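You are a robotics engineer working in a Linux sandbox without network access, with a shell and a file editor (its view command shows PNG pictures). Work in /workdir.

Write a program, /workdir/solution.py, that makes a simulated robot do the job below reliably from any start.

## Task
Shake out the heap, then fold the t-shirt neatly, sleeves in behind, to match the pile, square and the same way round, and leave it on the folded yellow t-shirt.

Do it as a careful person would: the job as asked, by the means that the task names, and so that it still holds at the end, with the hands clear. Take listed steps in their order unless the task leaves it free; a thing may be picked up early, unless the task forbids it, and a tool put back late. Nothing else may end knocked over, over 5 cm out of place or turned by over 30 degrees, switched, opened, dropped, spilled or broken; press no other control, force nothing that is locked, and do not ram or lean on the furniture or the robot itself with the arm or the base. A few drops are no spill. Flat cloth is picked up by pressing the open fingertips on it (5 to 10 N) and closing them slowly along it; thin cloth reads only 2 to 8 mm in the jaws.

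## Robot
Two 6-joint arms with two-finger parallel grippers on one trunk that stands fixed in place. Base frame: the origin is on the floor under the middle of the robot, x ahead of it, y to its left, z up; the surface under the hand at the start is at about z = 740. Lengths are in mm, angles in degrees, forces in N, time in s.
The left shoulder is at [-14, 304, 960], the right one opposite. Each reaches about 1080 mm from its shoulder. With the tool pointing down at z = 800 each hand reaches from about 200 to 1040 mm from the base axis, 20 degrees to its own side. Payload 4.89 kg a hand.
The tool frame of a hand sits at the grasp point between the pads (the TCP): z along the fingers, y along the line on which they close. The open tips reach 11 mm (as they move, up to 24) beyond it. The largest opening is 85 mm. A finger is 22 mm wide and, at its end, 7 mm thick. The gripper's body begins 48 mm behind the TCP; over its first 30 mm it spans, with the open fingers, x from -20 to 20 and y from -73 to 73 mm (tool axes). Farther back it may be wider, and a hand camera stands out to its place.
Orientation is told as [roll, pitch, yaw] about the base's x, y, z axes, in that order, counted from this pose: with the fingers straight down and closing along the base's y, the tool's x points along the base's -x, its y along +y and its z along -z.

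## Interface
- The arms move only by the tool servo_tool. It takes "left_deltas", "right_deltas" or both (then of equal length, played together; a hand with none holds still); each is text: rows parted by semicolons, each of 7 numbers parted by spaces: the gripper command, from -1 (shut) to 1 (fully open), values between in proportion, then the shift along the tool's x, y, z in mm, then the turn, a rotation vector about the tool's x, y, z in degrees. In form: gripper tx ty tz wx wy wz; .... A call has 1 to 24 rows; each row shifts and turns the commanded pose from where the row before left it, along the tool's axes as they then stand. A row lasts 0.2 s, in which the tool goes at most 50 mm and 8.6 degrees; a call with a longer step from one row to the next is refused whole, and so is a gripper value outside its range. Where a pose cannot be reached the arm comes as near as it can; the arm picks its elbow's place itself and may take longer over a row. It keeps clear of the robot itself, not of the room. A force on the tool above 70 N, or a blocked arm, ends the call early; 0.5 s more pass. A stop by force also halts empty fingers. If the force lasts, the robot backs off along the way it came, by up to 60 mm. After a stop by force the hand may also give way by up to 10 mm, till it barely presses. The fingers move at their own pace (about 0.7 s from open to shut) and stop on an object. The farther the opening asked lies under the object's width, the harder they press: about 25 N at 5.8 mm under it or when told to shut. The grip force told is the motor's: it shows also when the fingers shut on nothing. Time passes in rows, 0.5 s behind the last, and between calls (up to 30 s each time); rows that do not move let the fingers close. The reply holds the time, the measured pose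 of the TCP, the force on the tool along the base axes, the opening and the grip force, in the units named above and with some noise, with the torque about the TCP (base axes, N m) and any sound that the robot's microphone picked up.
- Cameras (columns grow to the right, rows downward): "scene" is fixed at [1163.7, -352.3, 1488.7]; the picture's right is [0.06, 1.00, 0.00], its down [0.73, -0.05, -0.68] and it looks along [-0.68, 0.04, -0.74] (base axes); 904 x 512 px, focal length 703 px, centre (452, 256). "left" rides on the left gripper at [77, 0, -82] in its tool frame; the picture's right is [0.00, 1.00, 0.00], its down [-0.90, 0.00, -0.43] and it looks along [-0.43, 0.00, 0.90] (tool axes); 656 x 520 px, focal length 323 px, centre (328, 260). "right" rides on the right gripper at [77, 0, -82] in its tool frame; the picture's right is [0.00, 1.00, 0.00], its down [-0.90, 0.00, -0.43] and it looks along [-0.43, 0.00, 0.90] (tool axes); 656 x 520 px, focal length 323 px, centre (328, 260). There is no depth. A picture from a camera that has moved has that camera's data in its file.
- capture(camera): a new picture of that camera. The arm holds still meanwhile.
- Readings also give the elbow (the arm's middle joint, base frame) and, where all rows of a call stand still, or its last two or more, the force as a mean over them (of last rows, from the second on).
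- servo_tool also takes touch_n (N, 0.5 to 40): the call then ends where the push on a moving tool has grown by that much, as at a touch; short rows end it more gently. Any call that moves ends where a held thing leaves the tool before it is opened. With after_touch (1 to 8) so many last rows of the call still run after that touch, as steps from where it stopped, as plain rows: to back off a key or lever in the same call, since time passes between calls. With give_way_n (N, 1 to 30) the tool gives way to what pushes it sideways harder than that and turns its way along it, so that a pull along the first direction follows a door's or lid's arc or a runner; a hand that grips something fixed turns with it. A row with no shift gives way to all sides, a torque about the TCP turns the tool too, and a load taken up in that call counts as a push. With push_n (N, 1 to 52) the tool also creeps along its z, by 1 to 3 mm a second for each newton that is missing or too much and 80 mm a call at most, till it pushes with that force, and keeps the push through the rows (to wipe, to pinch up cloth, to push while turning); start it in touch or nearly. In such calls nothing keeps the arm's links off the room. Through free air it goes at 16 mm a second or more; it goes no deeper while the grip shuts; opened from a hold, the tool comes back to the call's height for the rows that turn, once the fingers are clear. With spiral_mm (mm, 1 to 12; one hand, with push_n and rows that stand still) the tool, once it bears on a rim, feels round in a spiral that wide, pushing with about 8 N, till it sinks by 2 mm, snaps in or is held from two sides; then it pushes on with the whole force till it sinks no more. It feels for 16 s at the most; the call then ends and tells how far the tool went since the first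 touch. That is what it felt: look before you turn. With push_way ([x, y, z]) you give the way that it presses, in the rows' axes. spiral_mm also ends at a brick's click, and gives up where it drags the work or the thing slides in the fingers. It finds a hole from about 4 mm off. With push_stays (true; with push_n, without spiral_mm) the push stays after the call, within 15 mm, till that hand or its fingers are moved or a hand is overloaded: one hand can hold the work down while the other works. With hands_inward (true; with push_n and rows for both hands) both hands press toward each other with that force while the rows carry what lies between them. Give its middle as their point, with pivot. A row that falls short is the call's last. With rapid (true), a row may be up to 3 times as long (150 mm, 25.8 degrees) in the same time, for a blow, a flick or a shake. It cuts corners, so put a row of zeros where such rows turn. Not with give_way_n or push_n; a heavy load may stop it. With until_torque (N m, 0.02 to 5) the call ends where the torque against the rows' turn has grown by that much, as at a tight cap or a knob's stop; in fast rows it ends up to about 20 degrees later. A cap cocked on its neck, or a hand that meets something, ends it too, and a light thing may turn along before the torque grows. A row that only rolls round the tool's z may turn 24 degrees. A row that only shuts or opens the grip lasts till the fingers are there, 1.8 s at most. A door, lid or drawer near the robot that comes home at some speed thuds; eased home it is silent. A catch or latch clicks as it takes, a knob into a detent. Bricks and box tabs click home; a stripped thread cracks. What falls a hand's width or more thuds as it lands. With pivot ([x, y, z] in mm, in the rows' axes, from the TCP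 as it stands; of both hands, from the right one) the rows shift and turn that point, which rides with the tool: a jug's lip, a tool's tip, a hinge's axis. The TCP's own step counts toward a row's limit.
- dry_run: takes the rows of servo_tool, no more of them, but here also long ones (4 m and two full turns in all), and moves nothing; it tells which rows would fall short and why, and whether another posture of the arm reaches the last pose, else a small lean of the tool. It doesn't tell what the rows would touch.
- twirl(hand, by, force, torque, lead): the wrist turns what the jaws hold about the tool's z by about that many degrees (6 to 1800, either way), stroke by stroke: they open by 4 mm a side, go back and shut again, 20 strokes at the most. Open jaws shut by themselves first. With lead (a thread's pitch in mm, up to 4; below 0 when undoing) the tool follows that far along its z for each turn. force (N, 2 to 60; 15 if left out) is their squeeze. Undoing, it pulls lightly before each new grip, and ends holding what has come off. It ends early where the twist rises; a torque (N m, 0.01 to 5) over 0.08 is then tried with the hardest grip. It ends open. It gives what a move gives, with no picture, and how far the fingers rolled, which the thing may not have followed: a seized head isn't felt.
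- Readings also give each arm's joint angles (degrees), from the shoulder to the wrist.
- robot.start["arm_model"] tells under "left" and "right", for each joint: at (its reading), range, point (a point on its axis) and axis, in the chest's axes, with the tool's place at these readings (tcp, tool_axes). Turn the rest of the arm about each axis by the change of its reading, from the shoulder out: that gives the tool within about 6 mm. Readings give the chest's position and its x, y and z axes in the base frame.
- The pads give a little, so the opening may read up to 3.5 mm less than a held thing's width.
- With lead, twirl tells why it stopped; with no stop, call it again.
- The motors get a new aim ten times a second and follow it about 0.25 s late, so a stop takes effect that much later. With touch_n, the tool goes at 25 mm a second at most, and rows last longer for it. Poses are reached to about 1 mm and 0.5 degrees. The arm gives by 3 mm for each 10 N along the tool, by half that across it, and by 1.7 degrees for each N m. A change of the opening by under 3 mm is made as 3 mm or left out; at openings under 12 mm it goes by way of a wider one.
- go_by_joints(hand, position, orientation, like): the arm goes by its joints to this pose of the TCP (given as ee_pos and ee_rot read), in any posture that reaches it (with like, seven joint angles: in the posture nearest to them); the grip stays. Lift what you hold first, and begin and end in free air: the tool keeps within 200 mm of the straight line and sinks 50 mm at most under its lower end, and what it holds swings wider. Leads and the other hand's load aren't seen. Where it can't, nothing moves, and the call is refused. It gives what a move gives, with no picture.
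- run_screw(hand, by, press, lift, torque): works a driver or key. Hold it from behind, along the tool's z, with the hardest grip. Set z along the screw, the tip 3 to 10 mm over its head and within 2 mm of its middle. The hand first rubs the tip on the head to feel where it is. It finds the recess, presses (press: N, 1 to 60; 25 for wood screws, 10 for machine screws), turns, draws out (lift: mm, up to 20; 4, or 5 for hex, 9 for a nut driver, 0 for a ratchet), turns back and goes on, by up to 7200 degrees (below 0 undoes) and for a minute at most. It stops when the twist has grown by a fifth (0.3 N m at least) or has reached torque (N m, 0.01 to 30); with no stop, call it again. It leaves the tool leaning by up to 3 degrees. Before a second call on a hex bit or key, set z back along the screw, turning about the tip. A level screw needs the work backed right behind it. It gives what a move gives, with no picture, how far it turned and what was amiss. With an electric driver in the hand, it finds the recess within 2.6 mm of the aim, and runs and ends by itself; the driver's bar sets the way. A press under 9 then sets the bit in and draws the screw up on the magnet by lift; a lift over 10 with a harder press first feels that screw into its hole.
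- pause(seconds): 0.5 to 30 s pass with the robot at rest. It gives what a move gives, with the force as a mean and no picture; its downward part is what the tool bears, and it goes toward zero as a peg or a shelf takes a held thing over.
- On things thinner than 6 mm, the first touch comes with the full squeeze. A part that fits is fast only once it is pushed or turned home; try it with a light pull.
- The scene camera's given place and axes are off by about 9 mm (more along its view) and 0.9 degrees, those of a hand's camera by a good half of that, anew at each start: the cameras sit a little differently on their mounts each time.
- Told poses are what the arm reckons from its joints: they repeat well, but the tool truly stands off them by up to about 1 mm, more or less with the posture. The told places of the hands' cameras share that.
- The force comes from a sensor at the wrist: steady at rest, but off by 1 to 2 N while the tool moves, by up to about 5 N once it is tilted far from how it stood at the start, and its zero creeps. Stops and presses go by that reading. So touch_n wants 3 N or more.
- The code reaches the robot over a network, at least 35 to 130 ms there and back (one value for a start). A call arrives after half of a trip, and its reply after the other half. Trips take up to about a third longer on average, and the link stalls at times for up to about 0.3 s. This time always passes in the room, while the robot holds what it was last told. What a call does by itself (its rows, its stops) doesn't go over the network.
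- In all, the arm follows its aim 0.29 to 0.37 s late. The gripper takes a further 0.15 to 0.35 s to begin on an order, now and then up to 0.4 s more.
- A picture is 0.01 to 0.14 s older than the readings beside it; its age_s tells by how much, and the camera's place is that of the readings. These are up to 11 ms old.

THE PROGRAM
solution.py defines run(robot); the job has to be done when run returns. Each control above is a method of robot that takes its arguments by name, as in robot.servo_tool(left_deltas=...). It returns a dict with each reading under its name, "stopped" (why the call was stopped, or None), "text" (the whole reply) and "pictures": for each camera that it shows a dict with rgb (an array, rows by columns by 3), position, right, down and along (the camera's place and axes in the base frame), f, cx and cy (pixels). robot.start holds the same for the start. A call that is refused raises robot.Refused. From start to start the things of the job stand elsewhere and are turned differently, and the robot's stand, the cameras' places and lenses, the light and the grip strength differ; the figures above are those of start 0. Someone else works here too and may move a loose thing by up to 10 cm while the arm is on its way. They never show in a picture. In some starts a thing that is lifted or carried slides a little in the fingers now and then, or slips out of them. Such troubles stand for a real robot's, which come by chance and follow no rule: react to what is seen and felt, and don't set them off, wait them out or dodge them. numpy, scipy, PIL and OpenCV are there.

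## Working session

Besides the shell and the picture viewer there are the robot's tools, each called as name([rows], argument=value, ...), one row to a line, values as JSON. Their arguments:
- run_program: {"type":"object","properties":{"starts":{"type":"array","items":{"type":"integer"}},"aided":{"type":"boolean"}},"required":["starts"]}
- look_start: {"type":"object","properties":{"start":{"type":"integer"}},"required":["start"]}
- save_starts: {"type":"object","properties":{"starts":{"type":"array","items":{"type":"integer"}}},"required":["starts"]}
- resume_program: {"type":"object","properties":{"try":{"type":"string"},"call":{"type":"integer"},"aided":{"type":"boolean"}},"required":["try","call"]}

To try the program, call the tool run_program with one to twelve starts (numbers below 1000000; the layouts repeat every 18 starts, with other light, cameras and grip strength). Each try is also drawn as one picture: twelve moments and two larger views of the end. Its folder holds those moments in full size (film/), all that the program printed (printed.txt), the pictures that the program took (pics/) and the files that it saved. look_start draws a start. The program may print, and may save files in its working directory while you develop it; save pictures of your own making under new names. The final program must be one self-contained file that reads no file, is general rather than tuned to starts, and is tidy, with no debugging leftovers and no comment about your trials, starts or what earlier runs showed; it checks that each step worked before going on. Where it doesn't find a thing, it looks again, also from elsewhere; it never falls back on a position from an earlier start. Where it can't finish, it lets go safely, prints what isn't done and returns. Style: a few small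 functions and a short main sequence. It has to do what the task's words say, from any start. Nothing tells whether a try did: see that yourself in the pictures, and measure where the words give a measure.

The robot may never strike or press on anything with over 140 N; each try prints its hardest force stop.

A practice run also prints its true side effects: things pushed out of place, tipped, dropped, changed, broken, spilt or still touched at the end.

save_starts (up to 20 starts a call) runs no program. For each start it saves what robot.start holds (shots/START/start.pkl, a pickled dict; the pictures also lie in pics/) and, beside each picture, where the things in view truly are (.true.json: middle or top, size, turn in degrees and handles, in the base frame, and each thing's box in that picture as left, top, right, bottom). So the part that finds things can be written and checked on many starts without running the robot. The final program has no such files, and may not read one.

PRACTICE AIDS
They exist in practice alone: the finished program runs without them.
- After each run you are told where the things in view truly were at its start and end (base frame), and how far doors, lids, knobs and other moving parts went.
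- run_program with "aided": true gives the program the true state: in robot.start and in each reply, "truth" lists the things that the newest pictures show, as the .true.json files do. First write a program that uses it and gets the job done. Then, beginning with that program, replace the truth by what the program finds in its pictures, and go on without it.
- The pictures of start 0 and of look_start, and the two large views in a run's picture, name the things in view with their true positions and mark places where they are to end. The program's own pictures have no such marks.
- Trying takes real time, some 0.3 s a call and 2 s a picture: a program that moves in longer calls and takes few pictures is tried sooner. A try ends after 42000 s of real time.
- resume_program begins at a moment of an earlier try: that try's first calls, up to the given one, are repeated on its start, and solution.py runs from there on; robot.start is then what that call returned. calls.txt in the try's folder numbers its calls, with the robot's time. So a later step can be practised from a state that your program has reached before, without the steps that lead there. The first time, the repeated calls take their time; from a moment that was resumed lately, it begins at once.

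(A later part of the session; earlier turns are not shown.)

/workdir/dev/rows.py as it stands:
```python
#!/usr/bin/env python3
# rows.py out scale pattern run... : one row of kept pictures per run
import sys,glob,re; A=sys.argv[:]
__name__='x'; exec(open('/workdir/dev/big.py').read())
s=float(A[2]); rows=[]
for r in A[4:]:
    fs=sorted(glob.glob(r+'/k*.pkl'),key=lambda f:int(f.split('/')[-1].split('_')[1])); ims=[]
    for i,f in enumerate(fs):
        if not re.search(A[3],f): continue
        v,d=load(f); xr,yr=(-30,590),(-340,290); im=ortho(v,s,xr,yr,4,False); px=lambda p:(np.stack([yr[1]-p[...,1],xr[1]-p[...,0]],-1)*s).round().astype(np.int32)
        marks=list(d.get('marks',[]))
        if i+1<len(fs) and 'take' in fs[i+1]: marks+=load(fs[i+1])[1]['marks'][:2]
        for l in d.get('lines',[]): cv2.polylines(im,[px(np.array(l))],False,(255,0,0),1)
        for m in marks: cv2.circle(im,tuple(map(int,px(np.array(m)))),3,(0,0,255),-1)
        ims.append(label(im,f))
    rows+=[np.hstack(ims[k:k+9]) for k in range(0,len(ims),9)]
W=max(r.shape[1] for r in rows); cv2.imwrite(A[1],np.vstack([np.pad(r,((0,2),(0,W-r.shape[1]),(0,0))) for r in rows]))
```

View /workdir/dev/v.png

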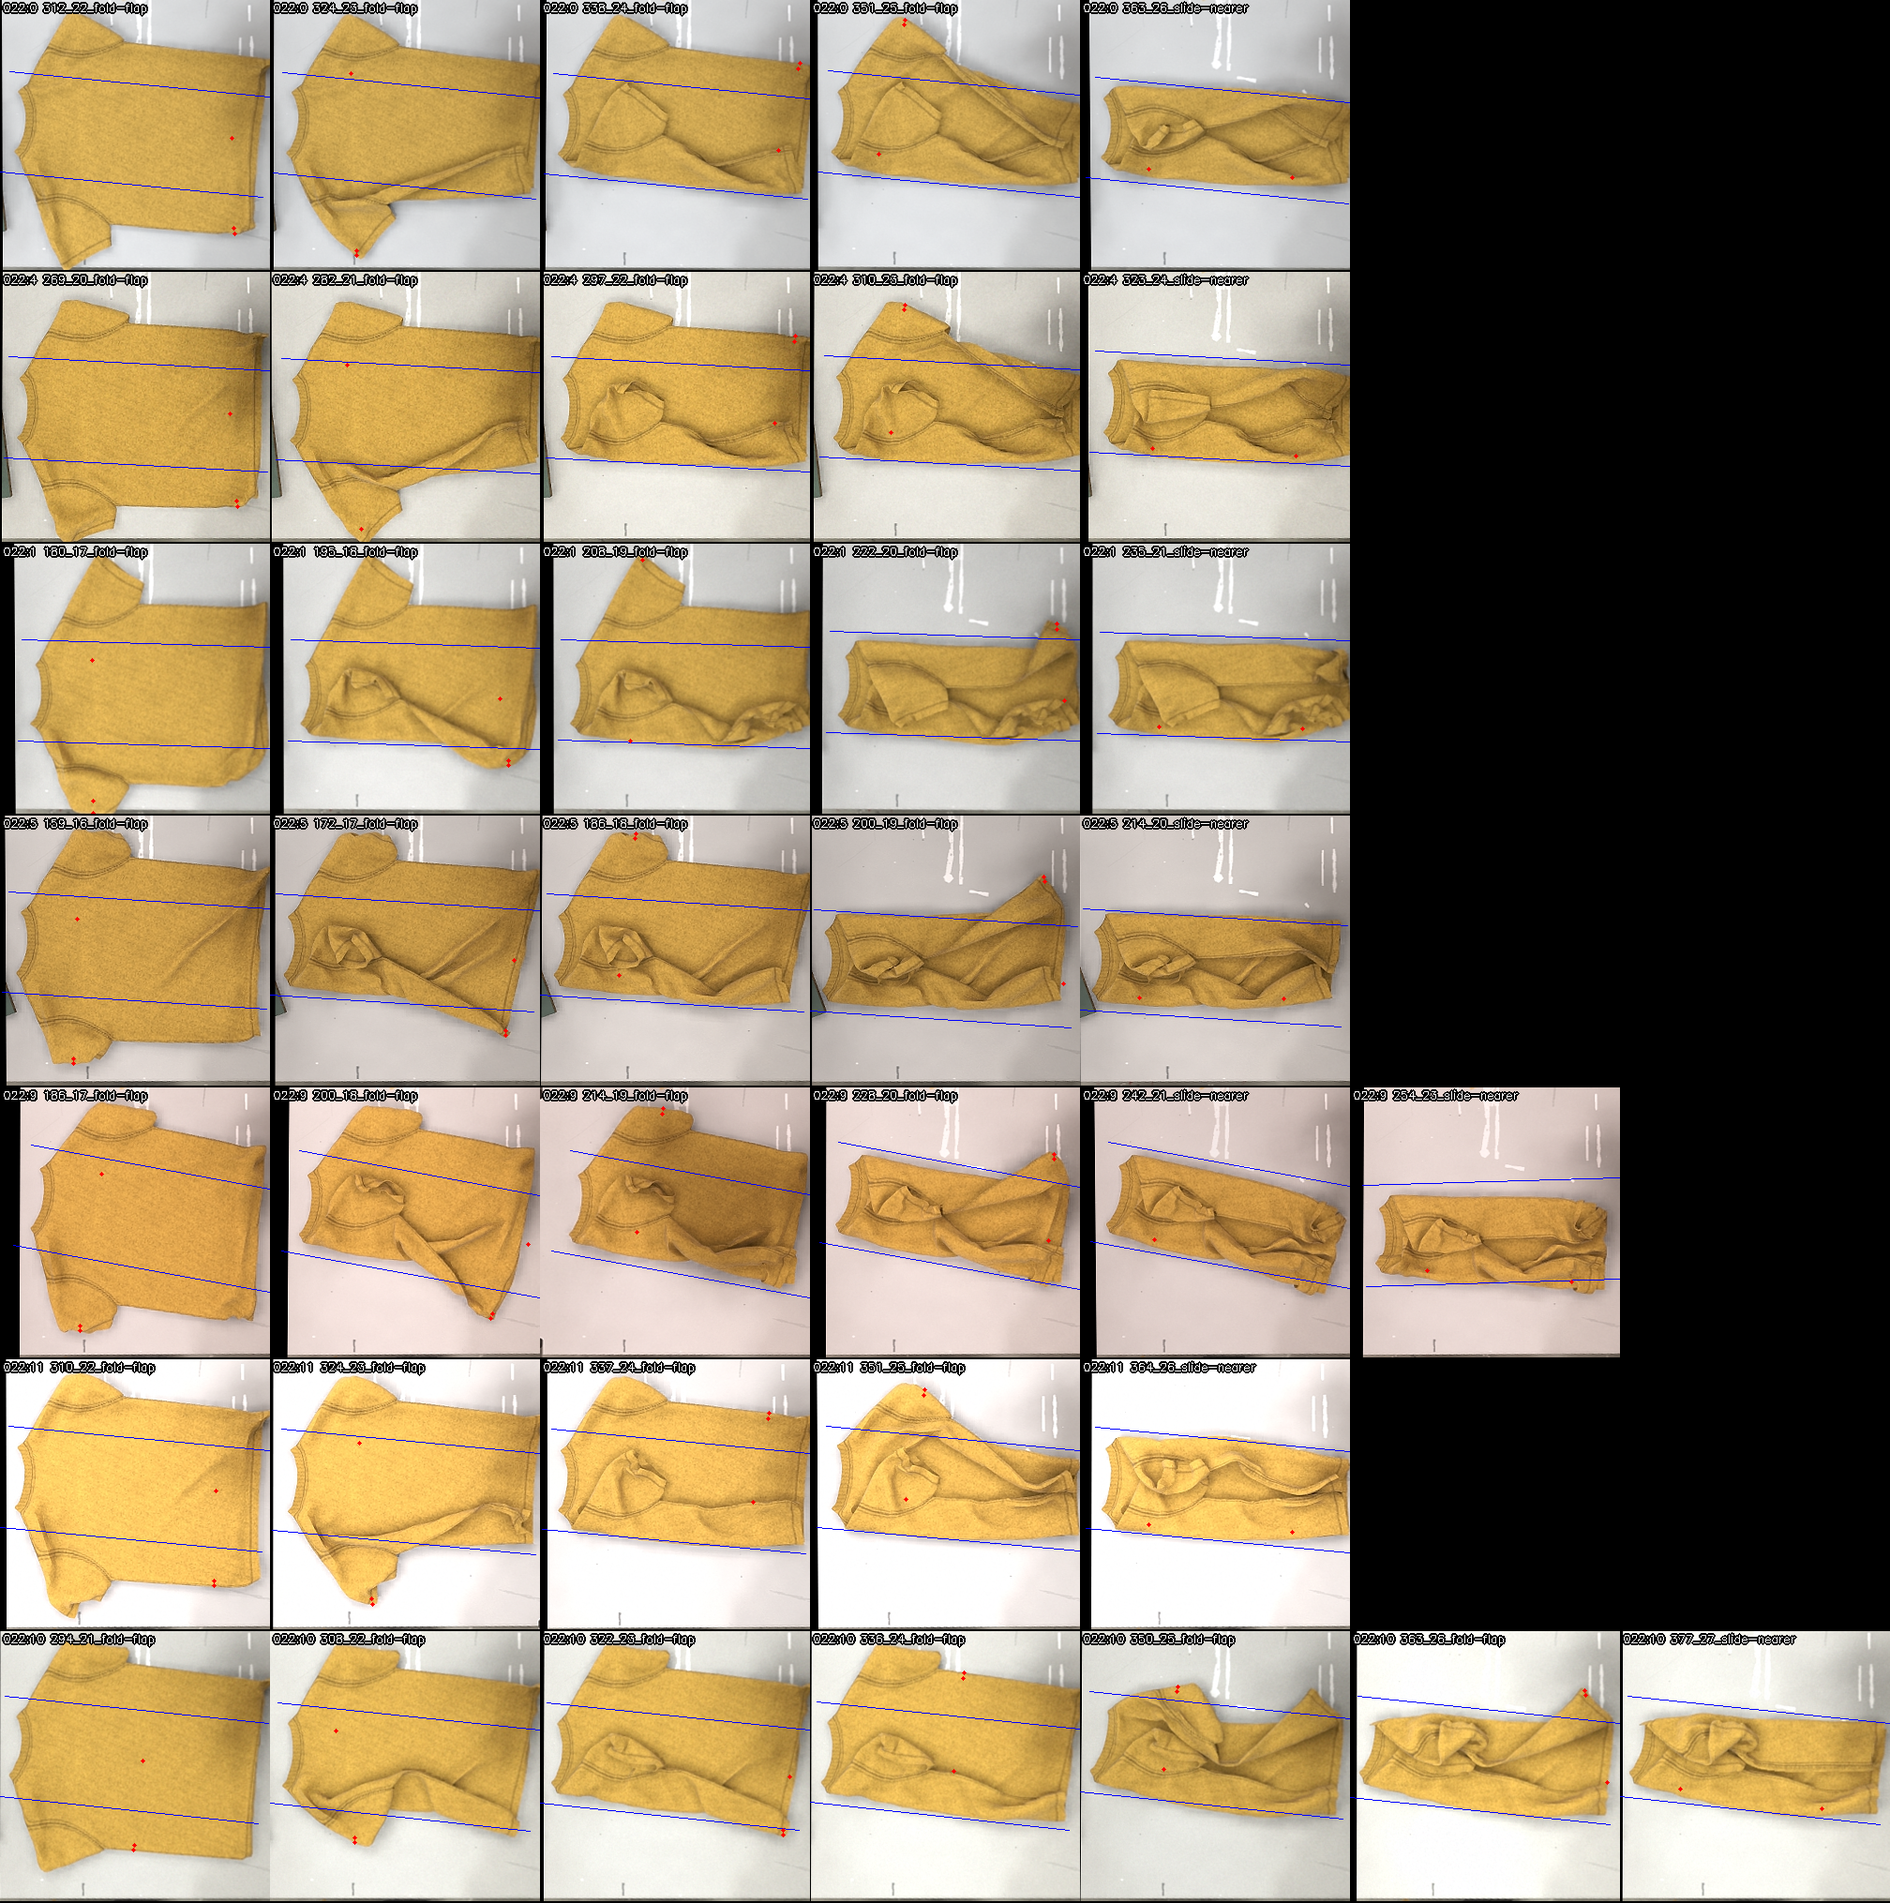

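```bash
cd /workdir && for n in 0 3 4 6 7 8 10 11; do echo "== $n"; grep "^SHIRT\|^look spread\|^TROUBLE\|^look take\|^taut" runs/022_start$n/log.txt | sed 's/ wall.*//; s/look spread *#[0-9]* //' | tr '\n' ' ' | sed 's/ t=\([0-9.]*\) SHIRT/\n t=\1/g'; echo; done; python3 dev/rows.py dev/v.png 0.33 "spread" runs/022_start{7,8,0,3,4,6,10,11}
```

```text
== 0
t=30.4 SHIRT A29 hem0.0 side0.0 top0.72    
 t=49.2 A51 hem0.0 side0.0 top0.67    
 t=67.5 A70 hem0.0 side0.0 top0.72   NECK  taut 478       #48 t=84.0
 t=93.3 A55 hem0.0 side0.0 top0.72    
 t=113.1 A61 hem0.0 side0.0 top0.83     taut 536       #71 t=132.5
 t=141.9 A93 hem0.0 side0.0 top0.94   NECK  taut 520       #85 t=162.6
 t=172.4 A102 hem0.8 side0.9 top0.00  HEM   taut 299       #99 t=193.0
 t=204.0 A131 hem0.0 side1.0 top0.44 UP1480 HEM NECK 
 t=223.2 A63 hem1.0 side0.0 top0.00     taut 536       #122 t=239.7
 t=249.8 A100 hem0.0 side0.0 top1.00 UP1276  NECK  taut 515       #136 t=269.9
 t=279.3 A103 hem0.9 side0.9 top0.00  HEM   taut 295       #150 t=299.4
 t=309.4 A141 hem0.9 side1.0 top1.00  HEM NECK FLAT SHIRT A141 hem0.9 side1.0 top1.00  HEM NECK FLAT TROUBLE Trouble the t-shirt does not lie square on the pile ['attempt', 'keep_trying', 'run', 'run'] 
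== 3
t=31.6 SHIRT A28 hem0.0 side0.0 top0.78 UP16   
 t=51.7 A51 hem0.0 side0.0 top0.94    
 t=71.9 A46 hem0.0 side0.0 top0.89     TROUBLE Trouble the cloth slipped out of a hand ['check_hold', 'stretch_and_shake', 'lay_by_corners', 'spread']
 t=98.7 A22 hem0.0 side0.0 top0.00    
 t=117.3 A50 hem0.0 side0.0 top0.00    
 t=136.2 A52 hem0.0 side0.0 top0.00    
 t=154.7 A59 hem0.0 side0.0 top0.78     taut 509       #88 t=174.4
 t=184.0 A93 hem0.0 side0.0 top1.00 UP676  NECK  taut 489       #102 t=202.3
 t=210.8 A96 hem0.4 side0.8 top0.00  HEM   taut 309       #116 t=230.2
 t=239.4 A129 hem0.0 side0.8 top1.00   NECK FLAT SHIRT A129 hem0.0 side0.8 top1.00   NECK FLAT TROUBLE Missed the fingers closed on nothing ['pinch', 'fold_in_half', 'until_gripped', 'fold'] 
== 4
t=33.3 SHIRT A28 hem0.0 side0.0 top0.56    
 t=57.0 A58 hem0.0 side0.0 top0.67 UP808   
 t=79.0 A50 hem0.0 side0.0 top0.00     taut 520       #48 t=100.0
 t=110.6 A97 hem0.0 side0.0 top1.00 UP476  NECK  taut 498       #62 t=126.9
 t=136.6 A99 hem0.8 side0.8 top0.00  HEM   taut 303       #76 t=157.3
 t=166.8 A125 hem0.0 side0.8 top0.94   NECK  taut 451       #90 t=186.7
 t=196.3 A123 hem0.0 side0.8 top1.00   NECK  taut 457       #104 t=213.0
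 t=222.6 A108 hem0.9 side1.0 top0.00  HEM   look take_two  #118
 t=237.6 A111 hem0.8 side0.8 top0.00  HEM   taut 286       #126 t=255.3
 t=265.1 A139 hem0.9 side0.9 top1.00  HEM NECK FLAT SHIRT A139 hem0.8 side0.9 top1.00  HEM NECK FLAT TROUBLE Trouble the t-shirt does not lie square on the pile ['attempt', 'keep_trying', 'run', 'run'] 
== 6
t=30.5 SHIRT A28 hem0.0 side0.0 top0.78    
 t=49.6 A48 hem0.0 side0.0 top0.89    
 t=68.3 A59 hem0.0 side0.0 top0.67    
 t=90.0 A61 hem0.5 side0.3 top0.00     taut 468       #57 t=110.1
 t=119.6 A83 hem0.0 side0.0 top0.89   NECK  taut 482       #71 t=140.7
 t=149.9 A94 hem0.9 side0.6 top0.00  HEM   taut 281       #85 t=168.6
 t=177.9 A133 hem1.0 side1.0 top1.00 UP1448 HEM NECK FLAT
 t=198.8 A71 hem1.0 side0.1 top0.00     taut 522       #108 t=218.3
 t=227.3 A84 hem0.0 side0.0 top1.00   NECK  taut 494       #122 t=244.5
 t=254.0 A97 hem0.9 side0.8 top0.00  HEM   taut 277       #136 t=275.2
 t=284.5 A134 hem0.9 side0.9 top0.56  HEM NECK FLAT SHIRT A133 hem0.9 side0.9 top0.56  HEM NECK FLAT TROUBLE Trouble the t-shirt does not lie square on the pile ['attempt', 'keep_trying', 'run', 'run'] 
== 7
t=31.8 SHIRT A28 hem0.0 side0.0 top0.78    
 t=53.7 A57 hem0.0 side0.0 top0.00    
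 t=75.6 A53 hem0.0 side0.0 top0.94     taut 514       #48 t=95.5
 t=104.5 A100 hem0.0 side0.0 top1.00 UP1444  NECK  taut 503       #62 t=121.9
 t=132.0 A99 hem0.3 side0.8 top0.00  HEM   look take_two  #76
 t=150.7 A96 hem1.0 side0.3 top0.00  HEM   taut 296       #84 t=171.3
 t=181.2 A125 hem0.0 side0.7 top1.00   NECK  taut 474       #98 t=202.1
 t=211.5 A107 hem0.1 side0.8 top0.00    
 t=230.2 A57 hem0.0 side0.0 top0.00     taut 524       #121 t=246.9
 t=255.8 A99 hem0.0 side0.0 top1.00   NECK  taut 509       #135 t=272.0
 t=281.1 A99 hem0.8 side0.9 top0.00  HEM   taut 306       #149 t=299.1
 t=309.5 A139 hem0.8 side1.0 top0.94 UP1480 HEM NECK FLAT
 t=330.4 A57 hem0.0 side0.0 top0.33     
== 8
t=31.3 SHIRT A27 hem0.0 side0.0 top0.78    
 t=54.1 A51 hem0.0 side0.0 top0.00    
 t=73.4 A48 hem0.0 side0.0 top1.00    
 t=95.1 A56 hem0.0 side0.0 top0.17     taut 486       #57 t=112.2
 t=121.3 A83 hem0.0 side0.0 top1.00   NECK  look take_two  #71
 t=135.0 A90 hem0.0 side0.0 top1.00   NECK  taut 484       #79 t=155.2
 t=163.9 A93 hem0.8 side0.7 top0.00  HEM   taut 274       #93 t=186.0
 t=196.7 A129 hem0.1 side0.8 top1.00 UP1244  NECK FLAT taut 411       #107 t=217.1
 t=226.7 A106 hem0.9 side0.8 top0.00 UP1192 HEM  
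 t=246.6 A62 hem0.0 side0.0 top0.17 UP196   
 t=266.9 A74 hem0.0 side0.0 top0.50 UP260   
 t=286.0 A61 hem0.0 side0.0 top0.00    
 t=305.8 A63 hem0.0 side0.0 top0.22     
== 10
t=31.3 SHIRT A29 hem0.0 side0.0 top0.78    
 t=51.5 A54 hem0.0 side0.0 top0.78    
 t=71.6 A65 hem0.0 side0.0 top1.00 UP56    taut 536       #48 t=92.0
 t=100.9 A104 hem0.0 side0.1 top0.67 UP952  NECK  taut 523       #62 t=120.8
 t=130.8 A101 hem0.0 side0.7 top0.00    
 t=154.8 A42 hem0.0 side0.0 top0.00 UP564    taut 521       #85 t=172.7
 t=181.8 A50 hem0.0 side0.0 top0.06 UP236   
 t=204.0 A60 hem0.0 side0.0 top0.28     taut 535       #108 t=222.4
 t=232.2 A94 hem0.0 side0.0 top0.89 UP560  NECK  taut 445       #122 t=252.4
 t=261.5 A99 hem0.9 side0.7 top0.00  HEM   taut 309       #136 t=280.1
 t=290.7 A141 hem0.9 side0.9 top1.00  HEM NECK FLAT SHIRT A141 hem0.8 side0.9 top1.00  HEM NECK FLAT 
== 11
t=33.4 SHIRT A29 hem0.0 side0.0 top0.56    
 t=56.9 A76 hem0.0 side0.0 top0.67 UP1220  NECK  taut 495       #39 t=76.2
 t=85.2 A104 hem0.9 side0.9 top0.00 UP812 HEM  
 t=103.3 A57 hem0.0 side0.0 top0.00 UP564    taut 520       #62 t=123.8
 t=134.7 A87 hem0.8 side0.0 top0.00    
 t=156.8 A50 hem0.0 side0.0 top0.61     taut 506       #85 t=172.7
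 t=182.5 A121 hem0.9 side1.0 top0.00 UP776 HEM NECK 
 t=205.6 A59 hem0.0 side0.0 top0.11     taut 537       #108 t=222.7
 t=233.5 A101 hem0.0 side0.0 top0.94 UP920  NECK  look take_two  #122
 t=250.1 A103 hem0.0 side0.0 top1.00 UP864  NECK  taut 524       #130 t=266.2
 t=275.9 A103 hem1.0 side0.9 top0.00 UP12 HEM   taut 308       #144 t=297.6
 t=307.7 A139 hem0.6 side1.0 top1.00  HEM NECK FLAT SHIRT A140 hem0.5 side1.0 top1.00  HEM NECK FLAT TROUBLE Trouble the t-shirt does not lie square on the pile ['attempt', 'keep_trying', 'run', 'run'] 
```

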